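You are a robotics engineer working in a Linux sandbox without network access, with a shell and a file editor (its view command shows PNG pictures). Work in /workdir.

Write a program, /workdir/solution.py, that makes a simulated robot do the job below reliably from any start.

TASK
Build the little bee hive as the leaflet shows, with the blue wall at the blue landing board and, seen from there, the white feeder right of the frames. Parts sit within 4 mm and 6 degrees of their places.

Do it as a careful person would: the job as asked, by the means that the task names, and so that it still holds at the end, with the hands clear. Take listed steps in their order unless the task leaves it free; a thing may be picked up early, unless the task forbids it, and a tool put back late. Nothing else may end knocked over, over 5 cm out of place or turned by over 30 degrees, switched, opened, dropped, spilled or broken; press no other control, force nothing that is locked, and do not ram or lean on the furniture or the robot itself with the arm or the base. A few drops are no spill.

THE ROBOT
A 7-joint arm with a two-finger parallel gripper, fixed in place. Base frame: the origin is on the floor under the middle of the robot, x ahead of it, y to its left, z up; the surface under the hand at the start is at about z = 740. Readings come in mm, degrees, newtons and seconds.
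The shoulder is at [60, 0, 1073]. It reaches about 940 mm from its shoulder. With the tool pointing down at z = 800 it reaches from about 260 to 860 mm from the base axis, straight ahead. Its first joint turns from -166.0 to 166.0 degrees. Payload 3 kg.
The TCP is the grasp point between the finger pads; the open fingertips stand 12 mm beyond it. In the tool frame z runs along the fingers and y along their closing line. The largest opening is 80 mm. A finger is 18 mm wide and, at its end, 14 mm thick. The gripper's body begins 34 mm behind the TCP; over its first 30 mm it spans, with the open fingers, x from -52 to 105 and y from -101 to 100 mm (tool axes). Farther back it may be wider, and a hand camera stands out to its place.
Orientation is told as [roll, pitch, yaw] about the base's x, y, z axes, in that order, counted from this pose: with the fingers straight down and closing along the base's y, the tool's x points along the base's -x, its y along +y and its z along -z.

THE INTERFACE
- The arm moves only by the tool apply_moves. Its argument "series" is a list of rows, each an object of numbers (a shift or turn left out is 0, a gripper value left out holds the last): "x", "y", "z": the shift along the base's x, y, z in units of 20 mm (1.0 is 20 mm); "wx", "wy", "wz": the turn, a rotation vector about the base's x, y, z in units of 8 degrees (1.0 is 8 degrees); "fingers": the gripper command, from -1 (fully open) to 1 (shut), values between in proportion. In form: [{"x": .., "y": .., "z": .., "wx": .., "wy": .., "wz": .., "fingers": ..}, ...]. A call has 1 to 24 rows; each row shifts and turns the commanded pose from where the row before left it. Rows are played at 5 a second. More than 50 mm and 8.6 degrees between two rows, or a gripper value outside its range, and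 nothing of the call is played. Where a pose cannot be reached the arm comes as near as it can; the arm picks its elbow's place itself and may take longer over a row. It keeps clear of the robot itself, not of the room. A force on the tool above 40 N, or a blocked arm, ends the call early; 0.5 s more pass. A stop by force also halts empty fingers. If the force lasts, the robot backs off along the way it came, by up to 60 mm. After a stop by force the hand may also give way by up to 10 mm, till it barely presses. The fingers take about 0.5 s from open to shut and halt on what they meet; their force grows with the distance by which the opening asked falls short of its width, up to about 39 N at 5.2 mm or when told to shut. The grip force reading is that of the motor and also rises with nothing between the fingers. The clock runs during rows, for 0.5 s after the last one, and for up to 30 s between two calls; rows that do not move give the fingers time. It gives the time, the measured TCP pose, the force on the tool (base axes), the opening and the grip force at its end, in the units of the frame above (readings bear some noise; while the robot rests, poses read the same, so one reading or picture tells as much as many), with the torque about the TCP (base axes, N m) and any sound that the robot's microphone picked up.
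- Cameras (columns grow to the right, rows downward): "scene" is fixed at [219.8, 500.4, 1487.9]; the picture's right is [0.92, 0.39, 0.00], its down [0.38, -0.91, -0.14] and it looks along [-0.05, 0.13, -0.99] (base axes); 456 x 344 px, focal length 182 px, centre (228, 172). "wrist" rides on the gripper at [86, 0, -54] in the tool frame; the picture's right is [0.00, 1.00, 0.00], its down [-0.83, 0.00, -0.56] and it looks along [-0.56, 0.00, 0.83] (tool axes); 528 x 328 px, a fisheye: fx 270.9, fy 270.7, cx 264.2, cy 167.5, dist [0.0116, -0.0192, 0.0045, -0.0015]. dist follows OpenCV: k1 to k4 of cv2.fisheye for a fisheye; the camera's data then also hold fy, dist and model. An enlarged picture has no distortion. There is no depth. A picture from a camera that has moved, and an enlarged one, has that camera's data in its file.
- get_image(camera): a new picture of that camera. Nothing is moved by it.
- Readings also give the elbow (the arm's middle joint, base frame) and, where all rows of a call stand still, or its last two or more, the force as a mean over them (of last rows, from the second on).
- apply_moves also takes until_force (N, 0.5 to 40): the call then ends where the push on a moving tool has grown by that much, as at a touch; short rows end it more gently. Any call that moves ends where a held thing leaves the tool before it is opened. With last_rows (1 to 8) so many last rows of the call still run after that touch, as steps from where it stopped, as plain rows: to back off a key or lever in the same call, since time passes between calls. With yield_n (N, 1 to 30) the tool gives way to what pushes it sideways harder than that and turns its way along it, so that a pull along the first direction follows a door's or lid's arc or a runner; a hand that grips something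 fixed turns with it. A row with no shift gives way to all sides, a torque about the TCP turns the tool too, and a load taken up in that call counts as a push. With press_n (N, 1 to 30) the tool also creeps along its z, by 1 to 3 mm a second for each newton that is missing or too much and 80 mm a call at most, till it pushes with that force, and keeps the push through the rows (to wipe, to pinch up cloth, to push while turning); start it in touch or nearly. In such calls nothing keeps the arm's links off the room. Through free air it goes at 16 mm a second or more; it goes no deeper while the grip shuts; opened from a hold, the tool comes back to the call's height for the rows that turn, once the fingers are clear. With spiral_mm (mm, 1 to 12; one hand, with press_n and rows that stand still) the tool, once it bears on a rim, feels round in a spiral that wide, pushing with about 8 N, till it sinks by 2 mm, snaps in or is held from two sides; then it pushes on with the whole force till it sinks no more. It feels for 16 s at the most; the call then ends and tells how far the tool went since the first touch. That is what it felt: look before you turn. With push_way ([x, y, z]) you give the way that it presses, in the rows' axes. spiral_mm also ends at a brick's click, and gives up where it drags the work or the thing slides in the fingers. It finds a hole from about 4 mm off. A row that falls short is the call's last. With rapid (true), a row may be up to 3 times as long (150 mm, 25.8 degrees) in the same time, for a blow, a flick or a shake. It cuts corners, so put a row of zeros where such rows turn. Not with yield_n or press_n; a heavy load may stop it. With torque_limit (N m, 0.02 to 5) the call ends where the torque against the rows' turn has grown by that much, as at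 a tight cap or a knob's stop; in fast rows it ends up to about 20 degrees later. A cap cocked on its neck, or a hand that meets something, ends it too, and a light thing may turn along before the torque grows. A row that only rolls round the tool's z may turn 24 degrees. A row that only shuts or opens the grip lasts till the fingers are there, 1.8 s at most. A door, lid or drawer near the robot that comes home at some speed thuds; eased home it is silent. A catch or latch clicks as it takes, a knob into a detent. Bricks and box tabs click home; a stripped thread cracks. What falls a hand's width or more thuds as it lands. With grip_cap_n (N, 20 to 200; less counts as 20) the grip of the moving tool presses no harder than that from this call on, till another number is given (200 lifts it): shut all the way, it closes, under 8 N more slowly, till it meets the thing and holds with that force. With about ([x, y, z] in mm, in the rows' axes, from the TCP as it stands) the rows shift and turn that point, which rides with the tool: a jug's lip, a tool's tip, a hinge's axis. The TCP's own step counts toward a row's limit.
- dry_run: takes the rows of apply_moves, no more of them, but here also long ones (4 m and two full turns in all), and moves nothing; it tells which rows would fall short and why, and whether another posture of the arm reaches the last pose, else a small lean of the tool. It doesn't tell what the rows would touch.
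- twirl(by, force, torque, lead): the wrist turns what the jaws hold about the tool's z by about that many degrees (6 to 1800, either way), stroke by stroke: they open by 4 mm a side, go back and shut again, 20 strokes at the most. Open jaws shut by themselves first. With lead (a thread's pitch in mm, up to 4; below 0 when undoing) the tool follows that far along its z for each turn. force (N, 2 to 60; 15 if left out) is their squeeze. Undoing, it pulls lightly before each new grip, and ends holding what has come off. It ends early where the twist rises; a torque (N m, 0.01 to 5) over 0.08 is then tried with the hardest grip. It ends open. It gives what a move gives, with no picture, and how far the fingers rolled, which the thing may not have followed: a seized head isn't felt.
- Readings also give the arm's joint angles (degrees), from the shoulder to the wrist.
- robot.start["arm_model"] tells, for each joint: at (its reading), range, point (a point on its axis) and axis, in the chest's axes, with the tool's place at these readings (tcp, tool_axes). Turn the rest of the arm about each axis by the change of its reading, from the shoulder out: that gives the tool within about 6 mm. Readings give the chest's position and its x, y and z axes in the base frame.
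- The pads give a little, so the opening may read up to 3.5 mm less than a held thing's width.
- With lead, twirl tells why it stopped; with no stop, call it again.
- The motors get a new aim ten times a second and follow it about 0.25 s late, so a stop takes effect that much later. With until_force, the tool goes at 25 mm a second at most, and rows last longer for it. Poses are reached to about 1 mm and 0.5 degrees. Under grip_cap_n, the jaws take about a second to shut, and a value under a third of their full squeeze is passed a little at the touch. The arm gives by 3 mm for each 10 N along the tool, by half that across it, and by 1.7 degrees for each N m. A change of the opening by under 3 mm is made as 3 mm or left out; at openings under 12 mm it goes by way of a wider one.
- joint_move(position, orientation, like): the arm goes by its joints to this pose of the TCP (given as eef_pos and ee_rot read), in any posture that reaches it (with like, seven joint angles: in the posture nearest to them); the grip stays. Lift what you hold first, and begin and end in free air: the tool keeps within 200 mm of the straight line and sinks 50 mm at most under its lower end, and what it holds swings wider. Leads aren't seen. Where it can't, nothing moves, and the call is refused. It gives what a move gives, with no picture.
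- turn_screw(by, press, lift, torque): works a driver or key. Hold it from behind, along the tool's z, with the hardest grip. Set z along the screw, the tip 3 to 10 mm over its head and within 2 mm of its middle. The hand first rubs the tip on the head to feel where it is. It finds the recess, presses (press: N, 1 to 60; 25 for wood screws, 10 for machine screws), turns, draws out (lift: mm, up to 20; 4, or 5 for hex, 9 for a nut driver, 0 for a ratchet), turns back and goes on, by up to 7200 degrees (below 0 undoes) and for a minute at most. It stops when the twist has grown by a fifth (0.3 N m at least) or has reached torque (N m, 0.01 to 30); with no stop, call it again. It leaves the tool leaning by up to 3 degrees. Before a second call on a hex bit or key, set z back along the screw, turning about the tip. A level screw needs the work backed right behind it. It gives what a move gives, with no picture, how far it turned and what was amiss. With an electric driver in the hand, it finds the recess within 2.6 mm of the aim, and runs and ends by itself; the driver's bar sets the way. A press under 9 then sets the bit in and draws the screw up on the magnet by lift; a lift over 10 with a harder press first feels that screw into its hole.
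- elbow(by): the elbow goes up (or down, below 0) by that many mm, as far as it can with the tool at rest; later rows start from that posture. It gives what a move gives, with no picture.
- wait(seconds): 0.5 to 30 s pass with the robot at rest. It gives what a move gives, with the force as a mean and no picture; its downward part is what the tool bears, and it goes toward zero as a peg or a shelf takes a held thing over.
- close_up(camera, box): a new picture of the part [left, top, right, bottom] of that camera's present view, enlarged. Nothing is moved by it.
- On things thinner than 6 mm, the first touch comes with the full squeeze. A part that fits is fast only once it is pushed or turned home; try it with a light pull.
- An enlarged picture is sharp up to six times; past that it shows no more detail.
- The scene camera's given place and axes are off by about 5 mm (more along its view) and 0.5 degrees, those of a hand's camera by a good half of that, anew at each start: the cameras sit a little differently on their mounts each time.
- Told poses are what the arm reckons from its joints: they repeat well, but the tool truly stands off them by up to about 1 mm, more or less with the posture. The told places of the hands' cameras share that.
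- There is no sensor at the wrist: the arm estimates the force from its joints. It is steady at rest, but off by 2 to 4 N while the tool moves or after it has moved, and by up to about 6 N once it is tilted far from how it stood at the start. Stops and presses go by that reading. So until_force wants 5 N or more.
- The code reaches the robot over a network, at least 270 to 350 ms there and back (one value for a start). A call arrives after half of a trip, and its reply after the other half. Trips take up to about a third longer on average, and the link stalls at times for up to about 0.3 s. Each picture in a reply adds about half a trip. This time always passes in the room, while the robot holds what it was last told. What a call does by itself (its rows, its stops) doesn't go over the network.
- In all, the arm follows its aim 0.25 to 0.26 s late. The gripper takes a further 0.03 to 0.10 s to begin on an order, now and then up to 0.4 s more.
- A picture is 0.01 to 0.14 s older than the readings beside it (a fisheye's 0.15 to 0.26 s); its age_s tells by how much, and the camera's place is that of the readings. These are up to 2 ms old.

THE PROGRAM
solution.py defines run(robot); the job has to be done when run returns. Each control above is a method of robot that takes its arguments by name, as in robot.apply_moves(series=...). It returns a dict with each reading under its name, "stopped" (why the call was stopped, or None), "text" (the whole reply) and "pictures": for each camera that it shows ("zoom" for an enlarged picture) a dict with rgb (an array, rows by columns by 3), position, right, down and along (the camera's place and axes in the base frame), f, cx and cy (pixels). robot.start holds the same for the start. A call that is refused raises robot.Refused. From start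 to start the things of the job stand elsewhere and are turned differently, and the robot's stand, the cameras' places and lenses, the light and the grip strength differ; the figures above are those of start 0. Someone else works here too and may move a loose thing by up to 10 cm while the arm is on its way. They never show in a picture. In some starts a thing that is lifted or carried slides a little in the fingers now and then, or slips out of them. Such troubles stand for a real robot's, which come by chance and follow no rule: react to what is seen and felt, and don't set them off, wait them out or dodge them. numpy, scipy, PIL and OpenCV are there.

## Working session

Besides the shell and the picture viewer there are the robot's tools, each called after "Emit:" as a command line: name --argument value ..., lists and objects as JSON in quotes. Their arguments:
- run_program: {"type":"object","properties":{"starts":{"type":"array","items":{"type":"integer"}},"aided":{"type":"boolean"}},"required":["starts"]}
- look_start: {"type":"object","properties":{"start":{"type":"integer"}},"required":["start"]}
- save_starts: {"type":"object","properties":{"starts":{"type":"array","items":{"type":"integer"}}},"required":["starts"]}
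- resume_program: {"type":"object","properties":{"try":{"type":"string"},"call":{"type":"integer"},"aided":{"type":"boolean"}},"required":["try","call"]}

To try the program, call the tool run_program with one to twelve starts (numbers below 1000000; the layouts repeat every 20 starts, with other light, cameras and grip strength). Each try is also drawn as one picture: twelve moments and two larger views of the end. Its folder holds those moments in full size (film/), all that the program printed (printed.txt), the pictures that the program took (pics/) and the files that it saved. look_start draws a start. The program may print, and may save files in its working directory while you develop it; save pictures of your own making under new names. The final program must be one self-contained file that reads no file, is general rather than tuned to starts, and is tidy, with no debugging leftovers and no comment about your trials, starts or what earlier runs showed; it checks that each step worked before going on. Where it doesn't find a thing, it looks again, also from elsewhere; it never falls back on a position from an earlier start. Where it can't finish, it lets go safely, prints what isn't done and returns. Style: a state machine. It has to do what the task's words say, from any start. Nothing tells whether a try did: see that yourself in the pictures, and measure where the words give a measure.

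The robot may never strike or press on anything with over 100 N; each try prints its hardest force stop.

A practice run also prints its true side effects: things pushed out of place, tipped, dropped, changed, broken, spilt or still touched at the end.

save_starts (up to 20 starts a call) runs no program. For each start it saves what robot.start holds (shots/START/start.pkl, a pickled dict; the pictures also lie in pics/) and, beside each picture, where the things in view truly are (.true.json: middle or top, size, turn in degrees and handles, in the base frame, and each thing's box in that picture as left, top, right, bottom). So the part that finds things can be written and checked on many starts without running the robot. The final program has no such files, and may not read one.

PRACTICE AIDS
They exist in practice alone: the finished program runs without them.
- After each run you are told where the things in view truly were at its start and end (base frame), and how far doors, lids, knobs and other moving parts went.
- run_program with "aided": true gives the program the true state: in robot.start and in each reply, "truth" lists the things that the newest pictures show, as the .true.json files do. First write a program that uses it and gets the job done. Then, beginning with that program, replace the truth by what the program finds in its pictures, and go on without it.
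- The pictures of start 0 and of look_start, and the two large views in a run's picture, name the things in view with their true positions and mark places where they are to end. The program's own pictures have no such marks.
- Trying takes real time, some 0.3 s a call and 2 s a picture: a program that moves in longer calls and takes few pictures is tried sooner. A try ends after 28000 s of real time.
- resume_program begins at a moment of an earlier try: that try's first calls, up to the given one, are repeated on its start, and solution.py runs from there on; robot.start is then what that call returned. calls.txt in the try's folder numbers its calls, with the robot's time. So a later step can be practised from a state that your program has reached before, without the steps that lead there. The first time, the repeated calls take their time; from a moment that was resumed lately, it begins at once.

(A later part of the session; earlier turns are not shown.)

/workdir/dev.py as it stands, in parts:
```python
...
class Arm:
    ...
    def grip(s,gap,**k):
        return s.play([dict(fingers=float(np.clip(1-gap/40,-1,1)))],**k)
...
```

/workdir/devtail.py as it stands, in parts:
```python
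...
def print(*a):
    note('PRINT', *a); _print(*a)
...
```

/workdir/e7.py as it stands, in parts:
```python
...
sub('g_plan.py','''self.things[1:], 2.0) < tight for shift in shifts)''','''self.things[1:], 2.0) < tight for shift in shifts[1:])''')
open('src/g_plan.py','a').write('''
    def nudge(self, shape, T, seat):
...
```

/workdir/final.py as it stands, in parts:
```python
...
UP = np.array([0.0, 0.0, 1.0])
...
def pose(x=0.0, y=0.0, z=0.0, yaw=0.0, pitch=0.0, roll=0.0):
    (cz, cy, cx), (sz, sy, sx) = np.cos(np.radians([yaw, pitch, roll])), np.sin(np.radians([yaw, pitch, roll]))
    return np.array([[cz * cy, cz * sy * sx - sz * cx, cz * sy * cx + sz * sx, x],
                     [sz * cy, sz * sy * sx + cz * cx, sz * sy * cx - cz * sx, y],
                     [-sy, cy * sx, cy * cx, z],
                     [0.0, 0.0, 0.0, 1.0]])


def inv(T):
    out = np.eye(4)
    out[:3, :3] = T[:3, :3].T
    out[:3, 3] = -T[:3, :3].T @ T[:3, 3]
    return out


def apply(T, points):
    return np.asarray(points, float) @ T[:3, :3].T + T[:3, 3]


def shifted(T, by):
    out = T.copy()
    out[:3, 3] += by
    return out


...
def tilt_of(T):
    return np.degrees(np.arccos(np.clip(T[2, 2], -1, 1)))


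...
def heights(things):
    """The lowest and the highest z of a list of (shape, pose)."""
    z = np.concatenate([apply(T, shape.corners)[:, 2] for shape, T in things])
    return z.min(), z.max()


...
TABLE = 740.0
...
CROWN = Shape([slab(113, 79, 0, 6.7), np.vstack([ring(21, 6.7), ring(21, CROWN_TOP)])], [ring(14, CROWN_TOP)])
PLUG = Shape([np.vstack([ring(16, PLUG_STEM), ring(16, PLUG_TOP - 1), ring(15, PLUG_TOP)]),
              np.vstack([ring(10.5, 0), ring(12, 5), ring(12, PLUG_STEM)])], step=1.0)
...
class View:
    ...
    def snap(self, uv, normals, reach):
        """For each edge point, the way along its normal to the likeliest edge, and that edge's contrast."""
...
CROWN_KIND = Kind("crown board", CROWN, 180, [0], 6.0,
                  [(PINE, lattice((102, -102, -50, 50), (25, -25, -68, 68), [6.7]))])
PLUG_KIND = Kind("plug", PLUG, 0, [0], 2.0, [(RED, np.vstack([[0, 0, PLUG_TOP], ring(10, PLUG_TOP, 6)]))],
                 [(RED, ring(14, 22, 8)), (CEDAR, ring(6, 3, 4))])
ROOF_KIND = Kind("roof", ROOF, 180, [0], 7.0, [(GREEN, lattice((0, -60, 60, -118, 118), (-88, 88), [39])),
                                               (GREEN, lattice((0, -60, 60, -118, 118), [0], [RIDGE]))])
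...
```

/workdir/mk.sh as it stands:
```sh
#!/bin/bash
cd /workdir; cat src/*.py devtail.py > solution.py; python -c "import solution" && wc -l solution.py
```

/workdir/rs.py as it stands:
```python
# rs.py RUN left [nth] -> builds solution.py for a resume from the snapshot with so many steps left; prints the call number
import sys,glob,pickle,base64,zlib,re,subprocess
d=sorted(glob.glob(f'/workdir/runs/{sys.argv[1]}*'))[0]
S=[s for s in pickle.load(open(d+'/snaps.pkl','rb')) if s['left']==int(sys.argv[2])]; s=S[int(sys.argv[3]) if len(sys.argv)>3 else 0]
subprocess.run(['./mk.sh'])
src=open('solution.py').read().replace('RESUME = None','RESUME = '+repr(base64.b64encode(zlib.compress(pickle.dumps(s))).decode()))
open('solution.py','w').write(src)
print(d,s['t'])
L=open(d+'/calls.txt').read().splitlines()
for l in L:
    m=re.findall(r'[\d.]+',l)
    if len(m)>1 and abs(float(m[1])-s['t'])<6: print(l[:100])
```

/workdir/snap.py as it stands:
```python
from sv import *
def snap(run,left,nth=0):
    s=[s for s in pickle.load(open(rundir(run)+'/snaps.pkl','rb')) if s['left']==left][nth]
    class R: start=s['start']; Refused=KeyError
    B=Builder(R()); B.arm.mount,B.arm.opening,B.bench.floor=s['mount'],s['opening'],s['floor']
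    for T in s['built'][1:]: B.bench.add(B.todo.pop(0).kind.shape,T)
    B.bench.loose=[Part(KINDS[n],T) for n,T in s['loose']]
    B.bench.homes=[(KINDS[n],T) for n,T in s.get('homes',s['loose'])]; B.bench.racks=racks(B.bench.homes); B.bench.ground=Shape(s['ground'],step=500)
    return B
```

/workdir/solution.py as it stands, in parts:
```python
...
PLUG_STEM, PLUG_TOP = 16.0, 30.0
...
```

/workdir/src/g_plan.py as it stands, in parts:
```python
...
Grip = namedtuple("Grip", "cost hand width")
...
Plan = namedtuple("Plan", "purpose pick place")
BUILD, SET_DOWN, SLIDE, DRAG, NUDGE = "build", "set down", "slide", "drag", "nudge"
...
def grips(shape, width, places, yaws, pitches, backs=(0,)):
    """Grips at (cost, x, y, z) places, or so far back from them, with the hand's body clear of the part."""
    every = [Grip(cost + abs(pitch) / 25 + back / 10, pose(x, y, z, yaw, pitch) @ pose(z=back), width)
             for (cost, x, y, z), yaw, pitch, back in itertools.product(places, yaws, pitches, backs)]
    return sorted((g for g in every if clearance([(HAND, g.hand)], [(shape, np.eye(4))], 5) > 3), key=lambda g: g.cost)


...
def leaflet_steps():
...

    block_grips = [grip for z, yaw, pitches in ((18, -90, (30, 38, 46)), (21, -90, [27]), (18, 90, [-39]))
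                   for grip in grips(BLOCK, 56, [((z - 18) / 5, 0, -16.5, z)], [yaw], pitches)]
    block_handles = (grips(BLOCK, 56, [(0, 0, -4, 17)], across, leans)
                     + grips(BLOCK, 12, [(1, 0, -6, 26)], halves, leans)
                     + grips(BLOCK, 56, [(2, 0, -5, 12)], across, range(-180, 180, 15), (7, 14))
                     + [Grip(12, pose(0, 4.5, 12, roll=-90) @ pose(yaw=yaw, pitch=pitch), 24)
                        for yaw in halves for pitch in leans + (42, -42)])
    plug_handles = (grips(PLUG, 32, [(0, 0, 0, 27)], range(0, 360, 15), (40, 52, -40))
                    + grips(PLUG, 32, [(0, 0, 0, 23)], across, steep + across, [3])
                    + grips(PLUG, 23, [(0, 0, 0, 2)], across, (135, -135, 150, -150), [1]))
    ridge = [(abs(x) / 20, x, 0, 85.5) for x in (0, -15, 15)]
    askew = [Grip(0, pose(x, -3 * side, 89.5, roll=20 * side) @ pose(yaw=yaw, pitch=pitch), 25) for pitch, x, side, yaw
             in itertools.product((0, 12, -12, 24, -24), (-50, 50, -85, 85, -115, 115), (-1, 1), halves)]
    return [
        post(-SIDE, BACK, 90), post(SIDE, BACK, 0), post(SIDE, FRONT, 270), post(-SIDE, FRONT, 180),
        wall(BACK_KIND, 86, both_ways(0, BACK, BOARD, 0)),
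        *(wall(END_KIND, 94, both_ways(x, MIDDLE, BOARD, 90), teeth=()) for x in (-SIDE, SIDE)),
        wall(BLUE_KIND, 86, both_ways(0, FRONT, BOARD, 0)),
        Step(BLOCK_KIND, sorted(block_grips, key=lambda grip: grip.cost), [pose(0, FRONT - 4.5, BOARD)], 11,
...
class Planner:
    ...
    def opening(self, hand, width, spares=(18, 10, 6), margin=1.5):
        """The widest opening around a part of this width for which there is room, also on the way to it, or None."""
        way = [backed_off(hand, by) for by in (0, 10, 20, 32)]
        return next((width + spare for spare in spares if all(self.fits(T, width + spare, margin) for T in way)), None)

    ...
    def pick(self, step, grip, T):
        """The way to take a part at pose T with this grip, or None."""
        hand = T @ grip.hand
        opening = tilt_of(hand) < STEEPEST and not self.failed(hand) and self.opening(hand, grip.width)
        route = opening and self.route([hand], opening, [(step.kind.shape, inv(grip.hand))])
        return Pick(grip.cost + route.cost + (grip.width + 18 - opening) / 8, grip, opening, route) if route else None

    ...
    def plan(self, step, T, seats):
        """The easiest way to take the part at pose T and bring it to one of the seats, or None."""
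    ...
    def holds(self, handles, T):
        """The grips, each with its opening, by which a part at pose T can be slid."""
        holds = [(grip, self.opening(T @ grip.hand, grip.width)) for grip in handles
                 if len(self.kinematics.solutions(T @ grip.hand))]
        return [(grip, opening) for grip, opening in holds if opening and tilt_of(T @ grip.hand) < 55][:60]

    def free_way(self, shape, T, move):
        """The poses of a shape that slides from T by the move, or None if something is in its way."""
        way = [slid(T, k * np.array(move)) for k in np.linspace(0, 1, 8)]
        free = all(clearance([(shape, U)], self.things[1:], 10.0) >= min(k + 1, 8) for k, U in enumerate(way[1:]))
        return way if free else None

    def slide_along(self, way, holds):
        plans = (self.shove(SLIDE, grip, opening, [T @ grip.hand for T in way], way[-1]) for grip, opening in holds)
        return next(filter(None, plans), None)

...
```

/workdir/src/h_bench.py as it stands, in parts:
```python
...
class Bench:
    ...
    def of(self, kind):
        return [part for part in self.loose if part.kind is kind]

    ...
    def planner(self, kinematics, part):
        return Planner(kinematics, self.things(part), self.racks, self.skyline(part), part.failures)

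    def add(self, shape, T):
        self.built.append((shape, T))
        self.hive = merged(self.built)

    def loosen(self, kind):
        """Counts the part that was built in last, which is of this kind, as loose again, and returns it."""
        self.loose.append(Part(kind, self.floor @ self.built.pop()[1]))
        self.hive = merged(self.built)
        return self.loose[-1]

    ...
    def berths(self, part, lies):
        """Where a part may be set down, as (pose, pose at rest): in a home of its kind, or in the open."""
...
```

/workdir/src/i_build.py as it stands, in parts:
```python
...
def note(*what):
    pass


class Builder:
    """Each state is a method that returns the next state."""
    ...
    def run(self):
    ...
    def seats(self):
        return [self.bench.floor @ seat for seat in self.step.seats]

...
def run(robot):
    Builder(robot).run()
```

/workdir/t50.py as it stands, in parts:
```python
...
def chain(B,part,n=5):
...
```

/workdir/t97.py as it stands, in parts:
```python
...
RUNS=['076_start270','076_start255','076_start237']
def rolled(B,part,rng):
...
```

```bash
cd /workdir && cat t98.py; cat t50.py | head -40; python t98.py '[3,18,19,21,27,39,44,45,17,86,12,72]'
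```

```text
from t97 import *
def tile(B,part,i,k=0.55):
    im=np.full((330,440,3),255,np.uint8); F=inv(B.bench.floor)
    f=lambda p:np.int32(np.c_[190+apply(F,p)[:,0]*k*0.8,190-apply(F,p)[:,1]*k*0.8])
    cv2.polylines(im,[cv2.convexHull(f(B.bench.ground.corners))],True,(0,200,0))
    for s,T in B.bench.things()+B.bench.racks:
        for so in s.solids: cv2.polylines(im,[cv2.convexHull(f(apply(T,so)))],True,(0,0,255) if s is PLUG else (0,0,0))
    c=f(np.array([part.T[:3,3]]))[0]; d=f(np.array([part.T[:3,3]+unit((B.kinematics.shoulder-part.T[:3,3])*[1,1,0])*80]))[0]; cv2.line(im,tuple(map(int,c)),tuple(map(int,d)),(255,0,0))
    cv2.putText(im,str(i),(4,14),0,0.5,(0,0,0)); return im
if __name__=='__main__':
    ims=[]
    for i in eval(sys.argv[1]):
        B=snap(RUNS[i%3],2,0); part=B.bench.of(PLUG_KIND)[0]; part.T=T=rolled(B,part,np.random.default_rng(i)); ims.append(tile(B,part,i))
        P=B.bench.planner(B.kinematics,part); H=B.step.handles+B.step.grips
        print(i,'radius',round(np.linalg.norm(T[:2,3]-[60,0])),'open',sum(bool(tilt_of(T@g.hand)<66 and P.opening(T@g.hand,g.width)) for g in H),'pick',sum(bool(P.pick(B.step,g,T)) for g in H),[p.kind.name for p in B.bench.crowding(part)])
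    mont(ims,'pics/m.png',3,1.0)
from snap import *
import time
def show(B):
    for part in B.bench.of(B.step.kind):
        t=time.time(); p=B.direct_plan(part); t1=time.time()
        q=None if p else B.indirect_plan(part)
        r=p or q
        print(part.kind.name, part.T[:3,3].round(), round(tilt_of(part.T)), 'direct' if p else '', f'{t1-t:.1f}s {time.time()-t1:.1f}s', None if not r else (r.purpose, round(r.pick.cost,1), round(r.place.cost,1), r.pick.grip.width, round(tilt_of(part.T@r.pick.grip.hand)), r.place.goal[:3,3].round(), round(tilt_of(r.place.goal))))
if __name__=='__main__':
    show(snap('020_start49',9,-1))
    show(snap('020_start58',5,-1))
def chain(B,part,n=5):
    out=[]
    for _ in range(n):
        t=time.time(); r=B.direct_plan(part) or B.indirect_plan(part)
        if not r: out.append(f'NONE {time.time()-t:.0f}s'); break
        out.append(f"{r.purpose}[w{r.pick.grip.width:.0f} t{tilt_of(part.T@r.pick.grip.hand):.0f}>{tilt_of(r.place.goal@r.pick.grip.hand):.0f} {r.place.goal[:2,3].round()} lie{tilt_of(r.place.goal):.0f} {time.time()-t:.0f}s]")
        if r.purpose==BUILD: break
        part.T=r.place.goal
        if r.purpose==SET_DOWN:
            a=tilt_of(part.T); b={25:0,20:0,125:90,115:90}.get(round(a),a); U=part.T@pose(roll=b-a); part.T=shifted(U,(TABLE-heights([(part.kind.shape,U)])[0])*UP) if a!=b else part.T
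    return ' '.join(out)
def plan_view(B,pts=(),k=0.6):
    im=np.full((int(1000*k),int(1900*k),3),255,np.uint8)
    f=lambda p:np.int32(np.c_[(950-p[:,1])*k,(900-p[:,0])*k])
    cv2.polylines(im,[cv2.convexHull(f(B.bench.ground.corners))],True,(0,200,0))
    for s,T in B.bench.things()+B.bench.racks:
        for so in s.solids: cv2.polylines(im,[cv2.convexHull(f(apply(T,so)))],True,(0,0,0))
    for p in pts: cv2.circle(im,tuple(map(int,f(np.array([p]))[0])),3,(0,0,255),-1)
    cv2.circle(im,tuple(map(int,f(np.array([[60,0,0]]))[0])),10,(255,0,0),-1)
    return im
def lying(B,part,roll,pitch,rng):
    P=B.bench.planner(B.kinematics,part)
    for k in range(300):
        T=pose(*(part.T[:2,3]+rng.normal(0,20+k/3,2)),0,rng.uniform(0,360),pitch,roll); T=shifted(T,(TABLE-heights([(part.kind.shape,T)])[0])*UP)
        if clearance([(part.kind.shape,T)],P.things[1:],3)>1 and B.bench.ground.distance(T[None,:3,3])[0]<20 and not overlaps(part.kind.shape,T,P.things[1:]): return T
3 radius 611 open 0 pick 0 ['roof']
18 radius 555 open 0 pick 0 []
19 radius 503 open 0 pick 0 []
21 radius 672 open 0 pick 0 []
27 radius 566 open 0 pick 0 []
39 radius 582 open 0 pick 0 []
44 radius 518 open 0 pick 0 []
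45 radius 649 open 0 pick 0 ['roof']
17 radius 422 open 0 pick 0 []
86 radius 408 open 0 pick 0 []
12 radius 795 open 0 pick 0 ['roof']
72 radius 934 open 4 pick 0 ['roof']
```

View /workdir/pics/m.png

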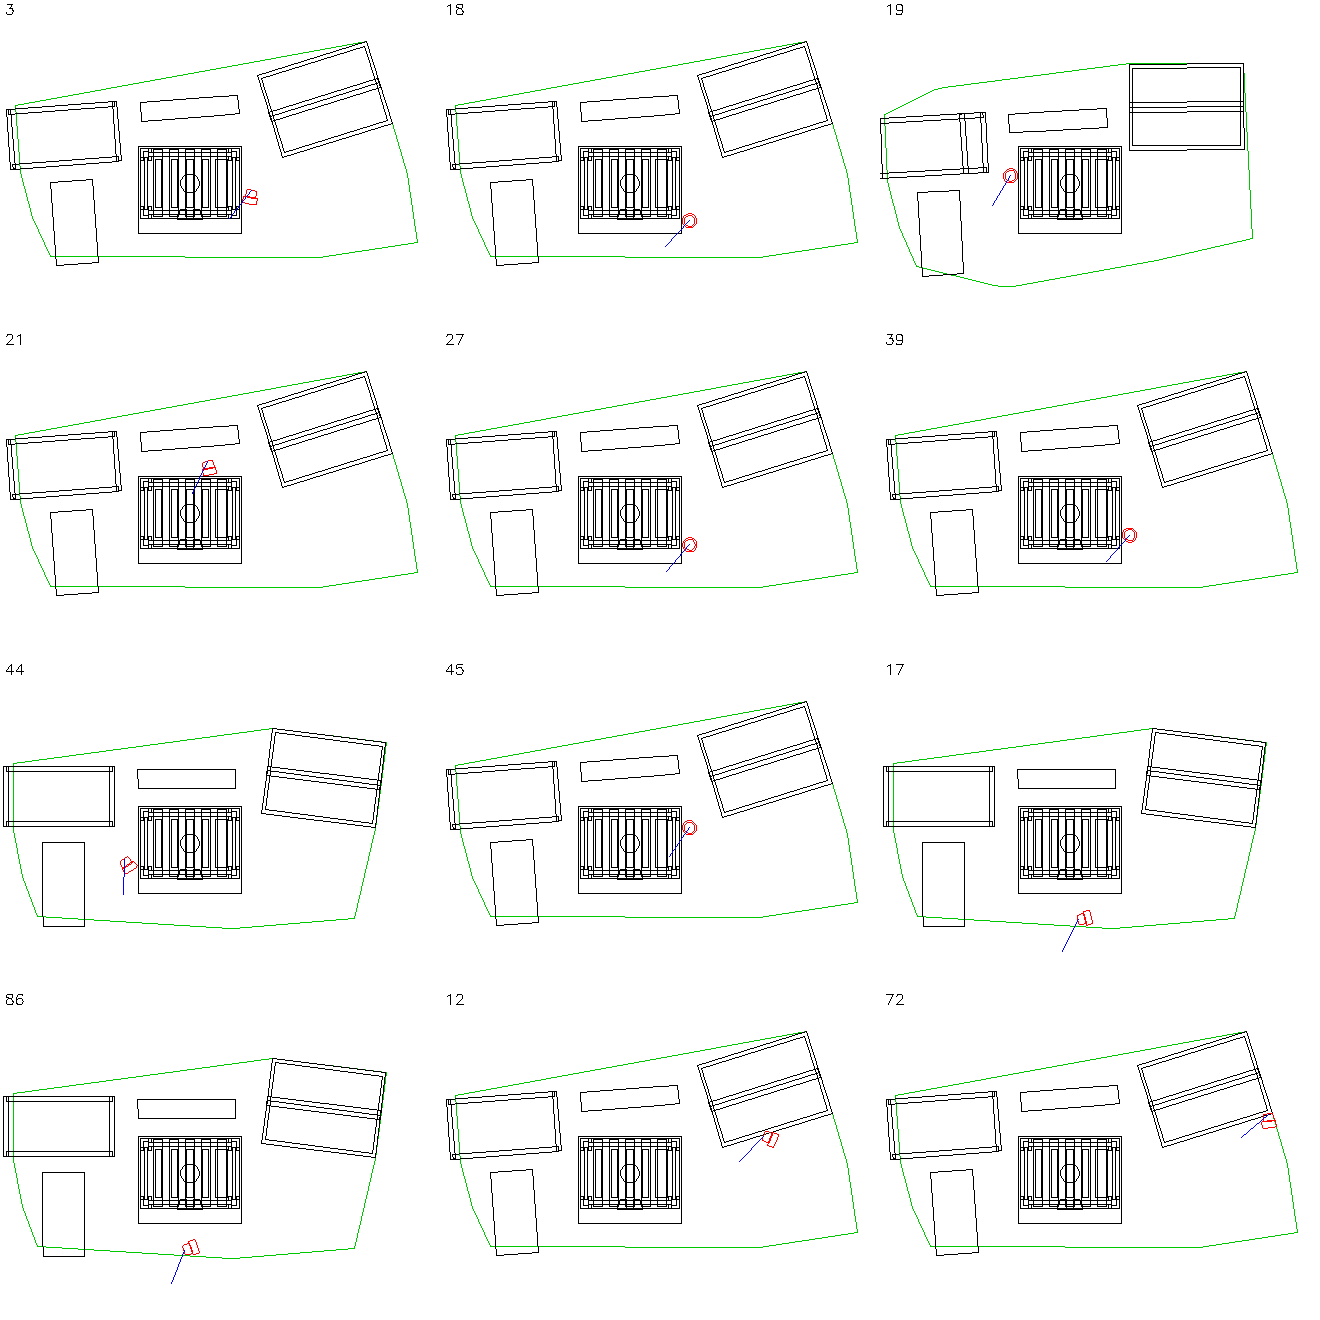

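```bash
cd /workdir && cat > t99.py <<'EOF'
# which extra grips reach the plugs that have no plan?
from t97 import *
from multiprocessing import Pool
def fams():
    F={}
    across=(90,-90)
    for p in (-30,-34,-37,58,62):
        F['up',p]=grips(PLUG,32,[(0,0,0,27)],range(0,360,15),[p],[0,5])
        F['head',p]=grips(PLUG,32,[(0,0,0,7)],range(0,360,15),[180+p],[0,5])
        F['stem',p]=grips(PLUG,23,[(0,0,0,2)],range(0,360,15),[180+p],[1])
    for p in (0,15,-15,30,-30,-35,45,60):
        for s in (1,-1):
            F['lie',p,s]=[g for g in grips(PLUG,32,[(0,0,0,23)],across,[90+p,-90+p],[3,8])]
        F['ends',p]=[Grip(3,pose(0,0,15,roll=-90)@pose(yaw=y,pitch=p)@pose(z=b),30) for y in (0,180) for b in (5,9)]+[Grip(3,pose(0,0,15,roll=90)@pose(yaw=y,pitch=p)@pose(z=b),30) for y in (0,180) for b in (5,9)]
    return F
F=fams()
def one(i):
    B=snap(RUNS[i%3],2,0); part=B.bench.of(PLUG_KIND)[0]; part.T=T=rolled(B,part,np.random.default_rng(i))
    P=B.bench.planner(B.kinematics,part); out=[]
    for k,G in F.items():
        if k[0]=='lie' and k[2]==-1: continue
        o=[g for g in G if tilt_of(T@g.hand)<66 and P.opening(T@g.hand,g.width)]
        n=sum(bool(P.pick(B.step,g,T)) for g in o)
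        if o: out.append(f'{k[0]}{k[1]}:{len(o)}/{n}')
    return i,round(tilt_of(T)),out
if __name__=='__main__':
    for r in Pool(2).imap(one,eval(sys.argv[1])): print(*r,flush=True)
EOF
time python t99.py '[3,18,19,21,27,39,44,45,17,86,12,72,90,20,22,68,75,81,83,88]'
```

```text
3 90 ['ends-35:1/1']
18 0 ['up-34:2/2', 'up-37:2/2', 'up58:3/3', 'up62:2/2']
19 0 []
21 90 ['head58:1/1', 'stem58:1/1', 'head62:1/1', 'stem62:1/1']
27 0 ['up-34:2/2', 'up-37:3/3', 'up58:3/3', 'up62:2/2']
39 180 ['head-34:1/1', 'stem-34:1/1', 'head-37:1/1', 'stem-37:1/1', 'head58:1/1', 'stem58:1/1']
44 90 []
45 180 []
17 90 ['ends0:2/2', 'ends-15:2/2', 'ends30:2/2', 'ends-30:2/2', 'ends-35:1/1', 'ends45:2/2']
86 90 ['ends0:2/2', 'ends-15:2/2', 'ends30:2/2', 'ends-30:2/2', 'ends-35:1/1', 'ends45:2/2']
12 90 []
72 90 ['up-37:1/0', 'up58:1/0', 'up62:1/0', 'lie0:2/0', 'lie15:2/0', 'lie-15:2/0', 'lie30:2/0', 'lie-30:2/0', 'lie-35:1/0', 'lie45:2/0']
90 180 []
20 90 []
22 90 []
68 90 ['up-37:1/0', 'up58:1/0', 'up62:1/0', 'lie30:2/0', 'lie-30:2/0', 'lie-35:1/0', 'lie45:2/0']
75 180 []
81 90 []
83 90 []
88 90 []
real	0m23.822s
user	0m45.603s
sys	0m0.251s
```

```bash
cd /workdir && python - <<'EOF'
p='src/g_plan.py'; s=open(p).read()
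old=s[s.index("    plug_handles = ("):s.index("    ridge = [")]
new='''    plug_handles = (grips(PLUG, 32, [(0, 0, 0, 27)], range(0, 360, 15), (40, 52, -40, -35, 58))
                    + grips(PLUG, 32, [(0, 0, 0, 23)], across, steep + across, [3])
                    + grips(PLUG, 23, [(0, 0, 0, 2)], across, (135, -135, 150, -150), [1])
                    + grips(PLUG, 23, [(0, 0, 0, 2)], range(0, 360, 15), [145], [1])
                    + [Grip(8, pose(0, 0, 15, roll=-90) @ pose(yaw=yaw, pitch=pitch) @ pose(z=back), PLUG_TOP)
                       for yaw in halves for pitch, back in ((0, 3), (30, 6), (-35, 9), (45, 6))])
'''
open(p,'w').write(s.replace(old,new))
EOF
./mk.sh; cp final_070.py solution.py; head -20 snap.py; time python t97.py '[3,18,19,21,27,39,44,45,17,86,12,72,90]'
```

```text
2302 solution.py
from sv import *
def snap(run,left,nth=0):
    s=[s for s in pickle.load(open(rundir(run)+'/snaps.pkl','rb')) if s['left']==left][nth]
    class R: start=s['start']; Refused=KeyError
    B=Builder(R()); B.arm.mount,B.arm.opening,B.bench.floor=s['mount'],s['opening'],s['floor']
    for T in s['built'][1:]: B.bench.add(B.todo.pop(0).kind.shape,T)
    B.bench.loose=[Part(KINDS[n],T) for n,T in s['loose']]
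    B.bench.homes=[(KINDS[n],T) for n,T in s.get('homes',s['loose'])]; B.bench.racks=racks(B.bench.homes); B.bench.ground=Shape(s['ground'],step=500)
    return B
19 [-135.   32.] 0 [1, 150] ['NONE'] 8
21 [ 40. 133.] 90 [2, 120] ['NONE'] 1
44 [-150.  -21.] 90 [2, 150] ['NONE'] 1
45 [136.  50.] 180 [2, 63] ['ROOM[ 100. -173.]', 'NONE', 'roof:build'] 7
12 [304. 100.] 90 [150, 1] ['NONE'] 2
72 [450. 149.] 90 [150, 1] ['ROOM[-43.  25.]', 'NONE', 'roof:build'] 5
roof: it is in the way
90 [177. 151.] 180 [45, 1] ['ROOM[ 100. -173.]', 'set down', 'ROOM[-50. -87.]', 'NONE', 'roof:build'] 14
13 Counter({3: 3, 2: 2, 4: 1})
real	0m42.168s
user	1m13.600s
sys	0m0.160s
```

```bash
cd /workdir && cat xs.sh xq.py; ls -t e?.py; for f in e7.py e6.py; do echo "## $f"; cat $f; done; python rs.py 076_start270 2; cp final_070.py solution.py; cat src/e_move.py
```

```text
#!/bin/bash
python rs.py $1 $2; echo "SEED = $4" >> solution.py; cat $3 >> solution.py; python -c "import solution"
# xq.py START exp.py : dev build + experiment(B) run from call 1 of a try on that start
import sys,pickle,base64,zlib,subprocess,numpy as np
s=pickle.load(open(f'shots/{sys.argv[1]}/start.pkl','rb')); s={k:v for k,v in s.items() if k!='truth'}
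w=dict(s['pictures']['wrist']); w['rgb']=np.zeros_like(w['rgb']); s['pictures']={'wrist':w}
subprocess.run(['./mk.sh'])
open('solution.py','a').write(f'''
import base64, zlib
def run(robot):
    global BUILDER, START
    class Proxy:
        start = pickle.loads(zlib.decompress(base64.b64decode({base64.b64encode(zlib.compress(pickle.dumps(s))).decode()!r})))
        def __getattr__(self, n): return getattr(robot, n)
    START = Proxy.start; BUILDER = Builder(Proxy())
    BUILDER.arm.reading = robot.wait(seconds=0.5)
    experiment(BUILDER); _dump()
'''+open(sys.argv[2]).read())
e7.py
e6.py
e5.py
e1.py
ed.py
e4.py
e3.py
e2.py
## e7.py
from ed import *
sub('g_plan.py','''BUILD, SET_DOWN, SLIDE, DRAG = "build", "set down", "slide", "drag"
''','''BUILD, SET_DOWN, SLIDE, DRAG, NUDGE = "build", "set down", "slide", "drag", "nudge"
HANGING = (FRAME_KIND, FEEDER_KIND)
''')
sub('g_plan.py','''    def hanging(kind, width, x, lies=()):
        places = [(0, 0, 0, -6), (1, 0, 0, 3), (1.5, 0, 0, 5), (4, -35, 0, 0), (4, 35, 0, 0)]
        return Step(kind, grips(kind.shape, width, places, halves, leans), both_ways(x, MIDDLE, RIM - 0.6, 90), 92,
                    lies=lies)
''','''    def hanging(kind, width, x, lies=()):
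        """Leaning back brings the camera too near a lug to measure well, so those grips cost more."""
        places = np.array([(0, 0, 0, -6), (1, 0, 0, 3), (1.5, 0, 0, 5), (4, -35, 0, 0), (4, 35, 0, 0)])
        every = (grips(kind.shape, width, places, halves, (0, 15, 28))
                 + grips(kind.shape, width, places + [3, 0, 0, 0], halves, (-15, -28)))
        return Step(kind, sorted(every, key=lambda grip: grip.cost), both_ways(x, MIDDLE, RIM - 0.6, 90), 92, lies=lies)
''')
sub('g_plan.py','step.kind in (FRAME_KIND, FEEDER_KIND) and','step.kind in HANGING and')
sub('g_plan.py','racked(FRAME_KIND, FEEDER_KIND)','racked(*HANGING)')
sub('g_plan.py','''        tight = clearance([(shape, T)], self.things[1:], 2.0) - 1
''','''        tight = max(clearance([(shape, T)], self.things[1:], 2.0) - 1, -1.5)
''')
sub('g_plan.py','''self.things[1:], 2.0) < tight for shift in shifts)''','''self.things[1:], 2.0) < tight for shift in shifts[1:])''')
open('src/g_plan.py','a').write('''
    def nudge(self, shape, T, seat):
        """A plan to push a part that hangs off centre at pose T along its notches, by a lug's end, or None."""
        along, *across = apply(inv(seat), T[:3, 3])
        plans = []
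        for beside, (yaw, half) in itertools.product((0, -6, 6), ((0, 9), (180, 9), (90, 14), (270, 14))):
            home = shape.corners[:, 0].max() + half
            hands = [seat @ pose(np.sign(along) * (home + back), beside, 3, yaw) for back in (16, 8, 0)]
            plans.append(np.hypot(*across) < 3.5 and self.shove(NUDGE, Grip(0, inv(T) @ hands[0], 0), 0, hands, seat))
        return min(filter(None, plans), key=lambda plan: plan.pick.cost, default=None)
''')
cut('i_build.py','    def indirect_plan(self, part):','    def still_there(self):','''    def indirect_plan(self, part):
        """A plan that first brings the part to where it can be taken better, or that pushes it into place."""
        step, bench, planner = self.step, self.bench, self.bench.planner(self.kinematics, part)
        flat, seat = on_table(part.kind.shape, part.T) is not None, self.seated(part.T, 12)
        if seat is not None and part.kind in HANGING:
            return planner.nudge(part.kind.shape, part.T, seat)
        return (flat and planner.slide(step, part.T, self.seats, bench.ground, part.banned)
                or planner.set_down(step, part.T, self.seats, bench.berths(part, step.lies), part.banned)
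                or seat is None and planner.drag(step, part.T, bench.ground))

''')
sub('i_build.py','if self.plan.purpose in (SLIDE, DRAG) else []','if self.plan.purpose in (SLIDE, DRAG, NUDGE) else []')
sub('i_build.py','        return self.drag if self.plan.purpose == DRAG else self.grasp\n','        return {DRAG: self.drag, NUDGE: self.nudge}.get(self.plan.purpose, self.grasp)\n')
sub('i_build.py','''    # ---- bringing it to its place
''','''    def nudge(self):
        """Pushes a part that hangs off centre along its notches, with the shut fingers."""
        arm, path = self.arm, self.plan.place.route.path
        print(f"{self.part.kind.name}: it hangs off centre")
        arm.open_to(0)
        if not arm.glide(path[0], 5.0, until_force=8):
            arm.settle(path[0])
            arm.glide(path[-3], 2.0, until_force=8)
            note("nudged", arm.off(path[-3]), arm.reading["ft_force"])
            arm.follow([path[0]], 8.0)
        arm.follow(self.plan.pick.route.path[1:], 15.0)
        self.part.T = self.plan.place.goal
        return self.search

    # ---- bringing it to its place
''')
## e6.py
from ed import *
sub('f_find.py','''                   [(WHITE, np.vstack([lattice((-62, -69, 62, 69), [0], [-5]), lattice((-42, 0, 42), [0], (-45, -75))]))])
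''','''                   [(WHITE, np.vstack([lattice((-62, -69, 62, 69), [0], [-5]),
                                       lattice((-42, 0, 42), [0], (-45, -75))]))])
''')
sub('g_plan.py','''    block_handles = (grips(BLOCK, 56, [(0, 0, -4, 17)], across, leans) + grips(BLOCK, 12, [(1, 0, -6, 26)], halves, leans)
''','''    block_handles = (grips(BLOCK, 56, [(0, 0, -4, 17)], across, leans)
                     + grips(BLOCK, 12, [(1, 0, -6, 26)], halves, leans)
''')
sub('g_plan.py','''                    or not any(self.fits(goal @ g.hand, g.width + 14, 1.5) and self.pick(step, g, goal) for g in barred)):
''','''                    or not any(self.fits(goal @ g.hand, g.width + 14, 1.5) and self.pick(step, g, goal)
                               for g in barred)):
''')
sub('h_bench.py','''        room = np.min([shape.distance(apply(inv(T), places + 5 * UP)) for shape, T in self.things(part) + self.racks], 0)
''','''        obstacles = self.things(part) + self.racks
        room = np.min([shape.distance(apply(inv(T), places + 5 * UP)) for shape, T in obstacles], axis=0)
''')
sub('i_build.py','''                    arm.jump(target, min(postures, key=lambda q: np.abs(q - arm.joints).max() / 10 + self.kinematics.cost(q)))
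''','''                    costs = [np.abs(q - arm.joints).max() / 10 + self.kinematics.cost(q) for q in postures]
                    arm.jump(target, postures[np.argmin(costs)])
''')
sub('i_build.py','''        for views in itertools.chain([scene], (self.pictures(self.spot(a, 560), 1) for a in (60, 20, -20, -60, 100, -100))):
''','''        round_trip = (self.pictures(self.spot(azimuth, 560), 1) for azimuth in (60, 20, -20, -60, 100, -100))
        for views in itertools.chain([scene], round_trip):
''')
sub('i_build.py','''        stopped = arm.glide(shifted(aim, -(0 if self.plan.place.drop else 12) * UP), 1.0, until_force=7)
        note("seat", stopped,''','''        arm.glide(shifted(aim, -(0 if self.plan.place.drop else 12) * UP), 1.0, until_force=7)
        note("seat", bool(arm.reading["stopped"]),''')
2302 solution.py
/workdir/runs/076_start270 1050.0
597 1046.8 s joint_move
598 1047.1 s close_up
599 1050.0 s joint_move
600 1050.3 s close_up
601 1054.7 s joint_move
602 1055.0 s dry_run


# ---------------------------------------------------------------- moving and looking

class Trouble(Exception):
    """A step did not work."""


class Arm:
    """The robot's controls, in terms of poses of the hand."""

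    def __init__(self, robot):
        self.robot = robot
        self.reading = robot.start
        self.kinematics = Kinematics(robot.start)
        self.lens = robot.start["pictures"]["wrist"]
        self.mount, self.sag, self.gains = np.eye(4), 0.0, 1.0
        self.camera = inv(self.hand) @ View(self.lens).told
        self.opening = self.gap

    @property
    def hand(self):
        return shifted(pose(*self.reading["eef_pos"], *self.reading["ee_rot"][::-1]), -self.sag * UP)

    @property
    def joints(self):
        return np.array(self.reading["joint angles"], float)

    @property
    def gap(self):
        return float(self.reading["finger_gap"])

    @staticmethod
    def rows(start, end, stride, twist):
        shift, turn = end[:3, 3] - start[:3, 3], turn_between(start, end)
        count = max(1, int(np.ceil(max(np.linalg.norm(shift) / stride, np.linalg.norm(turn) / twist))))
        row = np.r_[shift / 20, turn / 8] / count
        return [dict(zip(("x", "y", "z", "wx", "wy", "wz"), map(float, row)))] * count

    def play(self, rows, **options):
        """Plays the rows and tells whether they were stopped."""
        for first in range(0, len(rows), 24):
            self.reading = self.robot.apply_moves(series=rows[first:first + 24], **options)
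            if self.reading["stopped"]:
                return True
        return False

    def glide(self, target, stride=35.0, **options):
        """Goes straight to the target, by stride mm a row, and tells whether something stopped it."""
        return self.play(self.rows(self.hand, target, stride, 7.0), **options)

    def follow(self, path, stride=35.0, slack=12.0):
        """Goes through free air along a list of poses, to within slack of the last."""
        rows = [row for a, b in zip([self.hand] + path, path) for row in self.rows(a, b, stride, 7.0)]
        if self.play(rows + [{"x": 0.0}]):
            raise Trouble(f"the arm was stopped: {self.reading['stopped']}")
        if self.off(path[-1])[0] > slack:
            raise Trouble("the arm fell short")

    def off(self, target):
        return np.linalg.norm(target[:3, 3] - self.hand[:3, 3]), np.linalg.norm(turn_between(self.hand, target))

    def settle(self, target):
        """Takes out what the arm stands off a target in free air."""
        for _ in range(3):
            shift, turn = self.off(target)
            if shift < 0.35 and turn < 0.2:
                break
            self.play(self.rows(self.hand, target, 20.0, 5.0) + [{"x": 0.0}])

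    def can_follow(self, path):
        rows = [row for a, b in zip([self.hand] + path, path) for row in self.rows(a, b, 60.0, 60.0)]
        return "fall short" not in self.robot.dry_run(series=rows[:24])["text"]

    def jump(self, target, like):
        """Goes by the joints to the target, and tells whether the robot did so."""
        angles = Rotation.from_matrix(target[:3, :3]).as_euler("xyz", degrees=True)
        try:
            self.reading = self.robot.joint_move(position=(target[:3, 3] + self.sag * UP).tolist(),
                                                 orientation=angles.tolist(), like=like.tolist())
        except self.robot.Refused as refusal:
            note("refused", str(refusal), self.hand[:3, 3], self.joints, target[:3, 3], angles, like)
            return False
        if self.reading["stopped"]:
            raise Trouble(f"the arm was stopped: {self.reading['stopped']}")
        return self.off(target)[0] < 10

    def cross(self, target, like, load):
        """Goes through free air to a far target, by the joints or else straight, and tells whether it got there."""
        corners = np.vstack([apply(T, shape.corners) for shape, T in outfit(np.eye(4), self.gap, load)])
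        for q in self.kinematics.legs(self.joints, like, corners)[:-1]:
            note("leg", q)
            self.jump(self.kinematics.forward(q)[0], q)
        if not (self.jump(target, like) or self.jump(target, self.joints)) and self.can_follow([target]):
            self.follow([target])
        return self.off(target)[0] < 12

    def open_to(self, opening):
        self.opening = float(np.clip(opening, 0, 80))
        self.play([{"fingers": 1 - self.opening / 40}])

    def viewpoint(self, point, distance, yaw, pitch):
        """The pose of the hand from which its camera looks straight at the point."""
        T = pose(yaw=yaw, pitch=pitch)
        return shifted(T, point - apply(T @ self.camera, distance * UP))

    def shoot(self, points=None):
        """A picture of the hand's camera: a wide one, or one that just takes in the points."""
        middle, size = np.array([self.lens["cx"], self.lens["cy"]]), np.array(self.lens["rgb"].shape[1::-1])
        low, high = middle - self.lens["f"] * np.array([[0.72, 0.44], [-0.72, -0.44]])
        if points is not None:
            p = apply(inv(self.hand @ self.camera), points)
            angle = np.arctan2(np.linalg.norm(p[:, :2], axis=1, keepdims=True), p[:, 2:])
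            uv = middle + unit(p[:, :2]) * angle * self.lens["f"]
            low = np.clip(uv.min(0) - 15, 0, size - 90)
            high = np.clip(uv.max(0) + 15, low + 90, size)
        picture = self.robot.close_up(camera="wrist", box=[*map(int, low), *map(int, high)])["pictures"]["zoom"]
        view = View(picture, self.mount, self.sag, self.gains)
        view.ride(view.T @ inv(self.camera @ self.mount), self.gap)
        return view
```

```bash
cd /workdir && cat > x1.py <<'EOF'
def drive(B, state, stop):
    while state and state.__name__ not in stop:
        note("STATE", state.__name__); state = state()
def put(B, step, part, goals):
    P = B.bench.planner(B.kinematics, part)
    picks = sorted(filter(None, (P.pick(step, g, part.T) for g in step.handles + step.grips)), key=lambda p: p.cost)
    for goal in goals:
        for pick in picks:
            if tilt_of(goal @ pick.grip.hand) < 60:
                place = P.place(step._replace(way=-UP), pick.grip.width, inv(pick.grip.hand), [goal])
                if place:
                    B.plan, B.part = Plan(SET_DOWN, pick, place), part
                    drive(B, B.approach, ('search', 'choose')); return True
    _print('no staging')
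def lay(B, x, y, yaw, roll):
    T = B.bench.floor @ pose(x, y, 0, yaw, 0, roll)
    T = shifted(T, (TABLE - heights([(PLUG, T)])[0]) * UP)
    return T
def experiment(B):
    plug, roof = B.bench.of(PLUG_KIND)[0], B.bench.of(ROOF_KIND)[0]
    if SEED == 0:
        put(B, B.step, plug, [lay(B, 136, -50, a, 0) for a in range(0, 360, 15)])
    if SEED == 1:
        put(B, B.step, plug, [lay(B, 0, -138, a, 90) @ pose(yaw=t) for a in (90, -90, 75, 105, 60, 120) for t in range(0, 360, 15)])
    if SEED == 2:
        step = B.done.pop(); B.todo.insert(0, step); crown = B.bench.loosen(CROWN_KIND)
        put(B, step, crown, [g for g, _ in B.bench.berths(crown, [0])][2:])
        B.bench.loose.remove(crown); B.done.append(B.todo.pop(0)); B.bench.add(CROWN, step.seats[0])
    _print('staged', B.arm.reading['t'], B.part.T[:3, 3])
    B.part, B.dropped = plug, True
    B.find_floor = B.search
    Builder.run(B)
EOF
./xs.sh 076_start270 2 x1.py 0; ls runs | tail -4
```

```text
2302 solution.py
/workdir/runs/076_start270 1050.0
597 1046.8 s joint_move
598 1047.1 s close_up
599 1050.0 s joint_move
600 1050.3 s close_up
601 1054.7 s joint_move
602 1055.0 s dry_run
075_start270
076_start237
076_start255
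076_start270
```

Emit:
resume_program --try "076_start270" --call 600

```text
start 270: the program ran to its end; ended at 1310 s after 149 calls; force stops 0; side effects: none; picture: runs/077_start270/film.png
truly, at the start (base frame, mm): hive floor board middle [338.0, 458.0, 752.0], turned -4.0 degrees; corner post middle [260.0, 643.0, 807.0], turned 0.0 degrees; corner post middle [320.0, 643.0, 807.0], turned 90.0 degrees; corner post middle [380.0, 643.0, 807.0], turned 0.0 degrees; corner post middle [440.0, 643.0, 807.0], turned 90.0 degrees; end wall middle [70.0, 334.0, 798.0], turned 0.0 degrees; end wall middle [70.0, 380.0, 798.0], turned 0.0 degrees; notched wall middle [70.0, 426.0, 798.0], turned 0.0 degrees; entrance wall middle [70.0, 472.0, 798.0], turned 0.0 degrees; comb frame middle [-34.0, 603.0, 796.0], turned 0.0 degrees; comb frame middle [13.0, 603.0, 796.0], turned 0.0 degrees; comb frame middle [60.0, 603.0, 796.0], turned 0.0 degrees; comb frame middle [107.0, 603.0, 796.0], turned 0.0 degrees; syrup feeder middle [154.0, 603.0, 798.0], turned 0.0 degrees; entrance block middle [518.0, 384.0, 752.0], turned 145.0 degrees; crown board middle [726.0, 371.0, 751.0], turned -176.0 degrees
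truly, at the end (base frame, mm): hive floor board middle [337.0, 458.0, 752.0], turned -4.0 degrees; corner post middle [243.0, 546.0, 807.0], turned 86.0 degrees; corner post middle [233.0, 415.0, 807.0], turned 176.0 degrees; end wall middle [239.0, 481.0, 816.0], turned -94.0 degrees; hive roof middle [338.0, 472.0, 903.0], turned 176.0 degrees; leaflet middle [268.0, 796.0, 873.0], turned 1.0 degrees
staged 1104.6 [470.29385425 396.68956496 740.00005198]
roof: the arm was stopped: stopped in row 4: the held thing left the tool; the commanded pose is now the measured one
The hive is built.
t=1309 cpu=21 shots=28
```

```bash
cd /workdir && cp final_070.py solution.py && grep -v shot runs/077_start270/notes.txt | cut -c1-150 | head -120
```

```text
0 STATE start
1050 STATE approach
1063 there 0.83 [-0.73,0.57,0.] 0.
1066 there 0.84 [1.35,-0.05,-0.] -0.
1066 STATE grasp
1076 gap False 30.8 [0.17,0.52] [1.4,2.9,1.4]
1076 STATE lift
1080 STATE carry
1082 STATE align
1087 held 0.86 [-1.54,0.57,0.06] 0.33 False
1087 STATE enter
1087 stray [-0.89,0.41,0.]
1095 entry [0.,0.] False 6.81 [0.5,0.9,1.2] [-0.26,0.,0.13]
1095 STATE lower
1096 slide False 4.11 [0.5,1.3,0.9] [-0.34,-0.19,0.17]
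1098 stop stopped in row 9: the force on the tool changed by as much as was asked; the commanded pose now lies on the ro
1098 seat True -0.19 [0.4,1.7,2.3] [-0.44,-0.16,0.3]
1098 STATE release
1105 STATE search
1124 seek 0.81 [469.82,396.31,740.] 53.03 0.
1124 hive 0. 0.89 [-0.15,0.29] -0.04
1124 STATE reopen
1124 STATE search
1144 seek 0.92 [339.6,472.14,868.99] -4.49 0.07
1144 hive 0. 0.92 [-0.05,-0.05] 0.05
1144 STATE advance
1144 STATE choose
1144 plan plug slide 0.05 0.05 [0.,0.,27.] 35. 0.
1144 STATE approach
1156 there 0.8 [0.42,0.28,0.] -0.
1158 there 0.73 [-0.04,0.33,0.] -0.
1158 STATE grasp
1169 gap False 30.8 [0.52,0.43] [2.,1.7,1.8]
1169 STATE slide
1175 STATE choose
1175 plan plug build 0. 0.01 [0.,0.,30.] 0. 0.
1175 STATE approach
1180 there 0.75 [0.5,-0.01,0.] 0.
1182 there 0.82 [0.23,-0.04,0.] 0.
1182 STATE grasp
1193 gap False 30.8 [0.19,0.31] [0.3,0.4,2.3]
1193 STATE lift
1197 STATE carry
1200 STATE align
1201 hive 0. 0.91 [0.41,0.03] -0.02
1204 held 0.99 [0.55,1.11,-0.32] 0.13 False
1204 hive 0. 0.92 [-0.25,0.12] 0.04
1204 STATE enter
1204 stray [0.39,0.64,-0.]
1209 entry [0.,0.] False 6.81 [0.3,0.2,1.4] [-0.09,0.07,0.06]
1209 STATE lower
1210 slide False 3.61 [1.3,1.,0.4] [-0.13,0.17,-0.06]
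1213 stop stopped in row 8: the force on the tool changed by as much as was asked; the commanded pose now lies on the ro
1213 seat True -0.09 [1.6,0.5,1.3] [-0.17,0.25,0.18]
1213 STATE release
1218 STATE verify
1218 hive 0. 0.86 [0.04,-0.47] -0.14
1218 verify True 0.77 [-0.37,-0.01,-0.56] 0.
1218 STATE advance
1218 STATE choose
1218 plan roof build 2.2 0.05 [-15.,0.,85.5] 28. 0.
1218 STATE approach
1226 there 0.87 [-0.18,0.68,-0.] -0.09
1229 there 0.81 [0.03,-0.62,-0.] 0.05
1229 STATE grasp
1238 gap False 22. [0.45,0.05] [1.,-1.8,0.6]
1238 STATE lift
1242 STOP stopped in row 4: the held thing left the tool; the commanded pose is now the measured one {'x': 0.004802926951400163, 'y': 0.00119372481915
1242 PRINT roof: the arm was stopped: stopped in row 4: the held thing left the tool; the commanded pose is now the measured one
1242 STATE recover
1242 dropped from [658.65,638.63,836.11] rest [658.52,638.68,740.]
1243 STATE search
1254 seek 0.9 [661.14,634.3,740.] 14.24 0.
1254 hive 0. 0.84 [0.8,-0.71] 0.43
1254 STATE choose
1254 plan roof build 2.16 0.05 [-15.,0.,85.5] 28. 0.
1254 STATE approach
1262 there 0.78 [0.21,-0.04,-0.] -0.06
1264 there 0.81 [-0.41,0.78,-0.] 0.01
1264 STATE grasp
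1274 gap False 22. [0.56,0.14] [-0.5,-1.2,1.2]
1274 STATE lift
1279 STATE carry
1279 leg [42.05,-1.38,12.13,113.33,-5.38,64.78,-36.8]
1285 STATE align
1289 held 0.99 [-1.25,0.51,-0.72] 0.12 False
1289 STATE enter
1289 stray [0.73,-0.36,-0.]
1297 entry [0.,0.] False 15.11 [0.3,0.6,-2.5] [-0.28,-0.05,0.11]
1297 STATE lower
1299 slide False 4.11 [-0.3,2.1,-1.6] [-0.42,-0.09,0.2]
1302 stop stopped in row 10: the force on the tool changed by as much as was asked; the commanded pose now lies on the r
1302 seat True -0.89 [0.9,1.1,-1.1] [-0.28,-0.08,0.38]
1302 STATE release
1307 STATE verify
1307 verify False 0.86 [0.77,0.1,-1.2] -0.25
1307 STATE advance
1307 STATE withdraw
1309 STATE report
1309 PRINT The hive is built.
```

```bash
cd /workdir && ./xs.sh 076_start270 2 x1.py 1 | head -1
```

```text
2302 solution.pyException ignored on flushing sys.stdout:
BrokenPipeError: [Errno 32] Broken pipe
```

Emit:
resume_program --try "076_start270" --call 600

```text
start 270: the program ran to its end; ended at 1051 s after 0 calls; force stops 0; side effects: none; picture: runs/078_start270/film.png
truly, at the start (base frame, mm): hive floor board middle [338.0, 458.0, 752.0], turned -4.0 degrees; corner post middle [260.0, 643.0, 807.0], turned 0.0 degrees; corner post middle [320.0, 643.0, 807.0], turned 90.0 degrees; corner post middle [380.0, 643.0, 807.0], turned 0.0 degrees; corner post middle [440.0, 643.0, 807.0], turned 90.0 degrees; end wall middle [70.0, 334.0, 798.0], turned 0.0 degrees; end wall middle [70.0, 380.0, 798.0], turned 0.0 degrees; notched wall middle [70.0, 426.0, 798.0], turned 0.0 degrees; entrance wall middle [70.0, 472.0, 798.0], turned 0.0 degrees; comb frame middle [-34.0, 603.0, 796.0], turned 0.0 degrees; comb frame middle [13.0, 603.0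, 796.0], turned 0.0 degrees; comb frame middle [60.0, 603.0, 796.0], turned 0.0 degrees; comb frame middle [107.0, 603.0, 796.0], turned 0.0 degrees; syrup feeder middle [154.0, 603.0, 798.0], turned 0.0 degrees; entrance block middle [518.0, 384.0, 752.0], turned 145.0 degrees; crown board middle [726.0, 371.0, 751.0], turned -176.0 degrees
truly, at the end (base frame, mm): hive floor board middle [337.0, 458.0, 752.0], turned -4.0 degrees; corner post middle [433.0, 400.0, 807.0], turned -94.0 degrees; corner post middle [243.0, 546.0, 807.0], turned 86.0 degrees; corner post middle [233.0, 415.0, 807.0], turned 176.0 degrees; end wall middle [239.0, 481.0, 816.0], turned -94.0 degrees; entrance wall middle [333.0, 407.0, 816.0], turned 176.0 degrees; comb frame middle [266.0, 477.0, 823.0], turned 176.0 degrees; comb frame middle [302.0, 476.0, 823.0], turned -4.0 degrees; comb frame middle [337.0, 472.0, 823.0], turned -4.0 degrees; comb frame middle [374.0, 470.0, 823.0], turned -4.0 degrees; syrup feeder middle [410.0, 468.0, 825.0], turned -4.0 degrees; entrance block middle [332.0, 402.0, 776.0], turned -5.0 degrees; crown board middle [338.0, 473.0, 880.0], turned 176.0 degrees; cork bung middle [505.0, 318.0, 755.0], turned 132.0 degrees; hive roof middle [658.0, 640.0, 785.0], turned 13.0 degrees
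no staging
Traceback (most recent call last):
  File "solution.py", line 2299, in run
    try: BUILDER.run()
         ~~~~~~~~~~~^^
  File "solution.py", line 2294, in <lambda>
    if 'experiment' in globals(): B.run = lambda: experiment(B)
                                                  ~~~~~~~~~~^^^
  File "solution.py", line 2332, in experiment
    _print('staged', B.arm.reading['t'], B.part.T[:3, 3])
                                         ^^^^^^^^
AttributeError: 'NoneType' object has no attribute 'T'

t=1050 cpu=8 shots=0
```

```bash
cd /workdir && tail -3 solution.py | head -1; grep -n "^SEED" solution.py; cp final_070.py solution.py && grep -E "plan|seek|PRINT|gap|there|STOP|verify |seat" runs/078_start270/notes.txt | cut -c1-150 | head -70
```

```text
    B.part, B.dropped = plug, True
2303:SEED = 1
```

```bash
cd /workdir && python - <<'EOF'
s=open('x1.py').read()
old=s[s.index("    if SEED == 1:"):s.index("    if SEED == 2:")]
new='''    if SEED == 1:
        put(B, B.step, plug, [lay(B, x, y, a, 90) @ pose(yaw=t) for x, y in ((230, -150), (250, -110), (200, -180)) for a in range(0, 360, 30) for t in range(0, 360, 15)])
        drive(B, B.search, ('choose',))
        P = B.bench.planner(B.kinematics, plug); T = plug.T
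        ends = [g for g in B.step.handles if g.width == PLUG_TOP]
        axis = np.degrees(np.arctan2(*(inv(B.bench.floor) @ T)[1::-1, 2]))
        turn = (-axis + 90) % 180 - 90
        to = apply(B.bench.floor, [10, -140, 0]) - apply(T, PLUG.centre)
        way = P.free_way(PLUG, T, [*to[:2], turn]); plan = P.slide_along(way, P.holds(ends, T))
        _print('axis', axis, turn, plan is not None)
        B.plan = plan; drive(B, B.approach, ('search', 'choose'))
'''
open('x1.py','w').write(s.replace(old,new))
EOF
cat > t100.py <<'EOF'
from t50 import *
exec(open('x1.py').read()); _print=print
def drive(B,state,stop):
    if state.__name__=='approach': print(B.plan.purpose,tilt_of(B.part.T@B.plan.pick.grip.hand),B.plan.place.goal[:3,3]); B.part.T=B.plan.place.goal
B=snap('076_start270',2,0); SEED=1
Builder.run=lambda B: print(chain(B,B.part))
experiment(B)
EOF
time python t100.py
```

```text
set down 57.999913075930955 [556.52 289.91 756.  ]
axis -90.00000000000001 -90.0 FalseTraceback (most recent call last):
  File "/workdir/t100.py", line 7, in <module>
    experiment(B)
    ~~~~~~~~~~^^^
  File "<string>", line 33, in experiment
  File "/workdir/t100.py", line 4, in drive
    if state.__name__=='approach': print(B.plan.purpose,tilt_of(B.part.T@B.plan.pick.grip.hand),B.plan.place.goal[:3,3]); B.part.T=B.plan.place.goal
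                                         ^^^^^^^^^^^^^^
AttributeError: 'NoneType' object has no attribute 'purpose'

real	0m8.078s
user	0m8.297s
sys	0m0.124s
```

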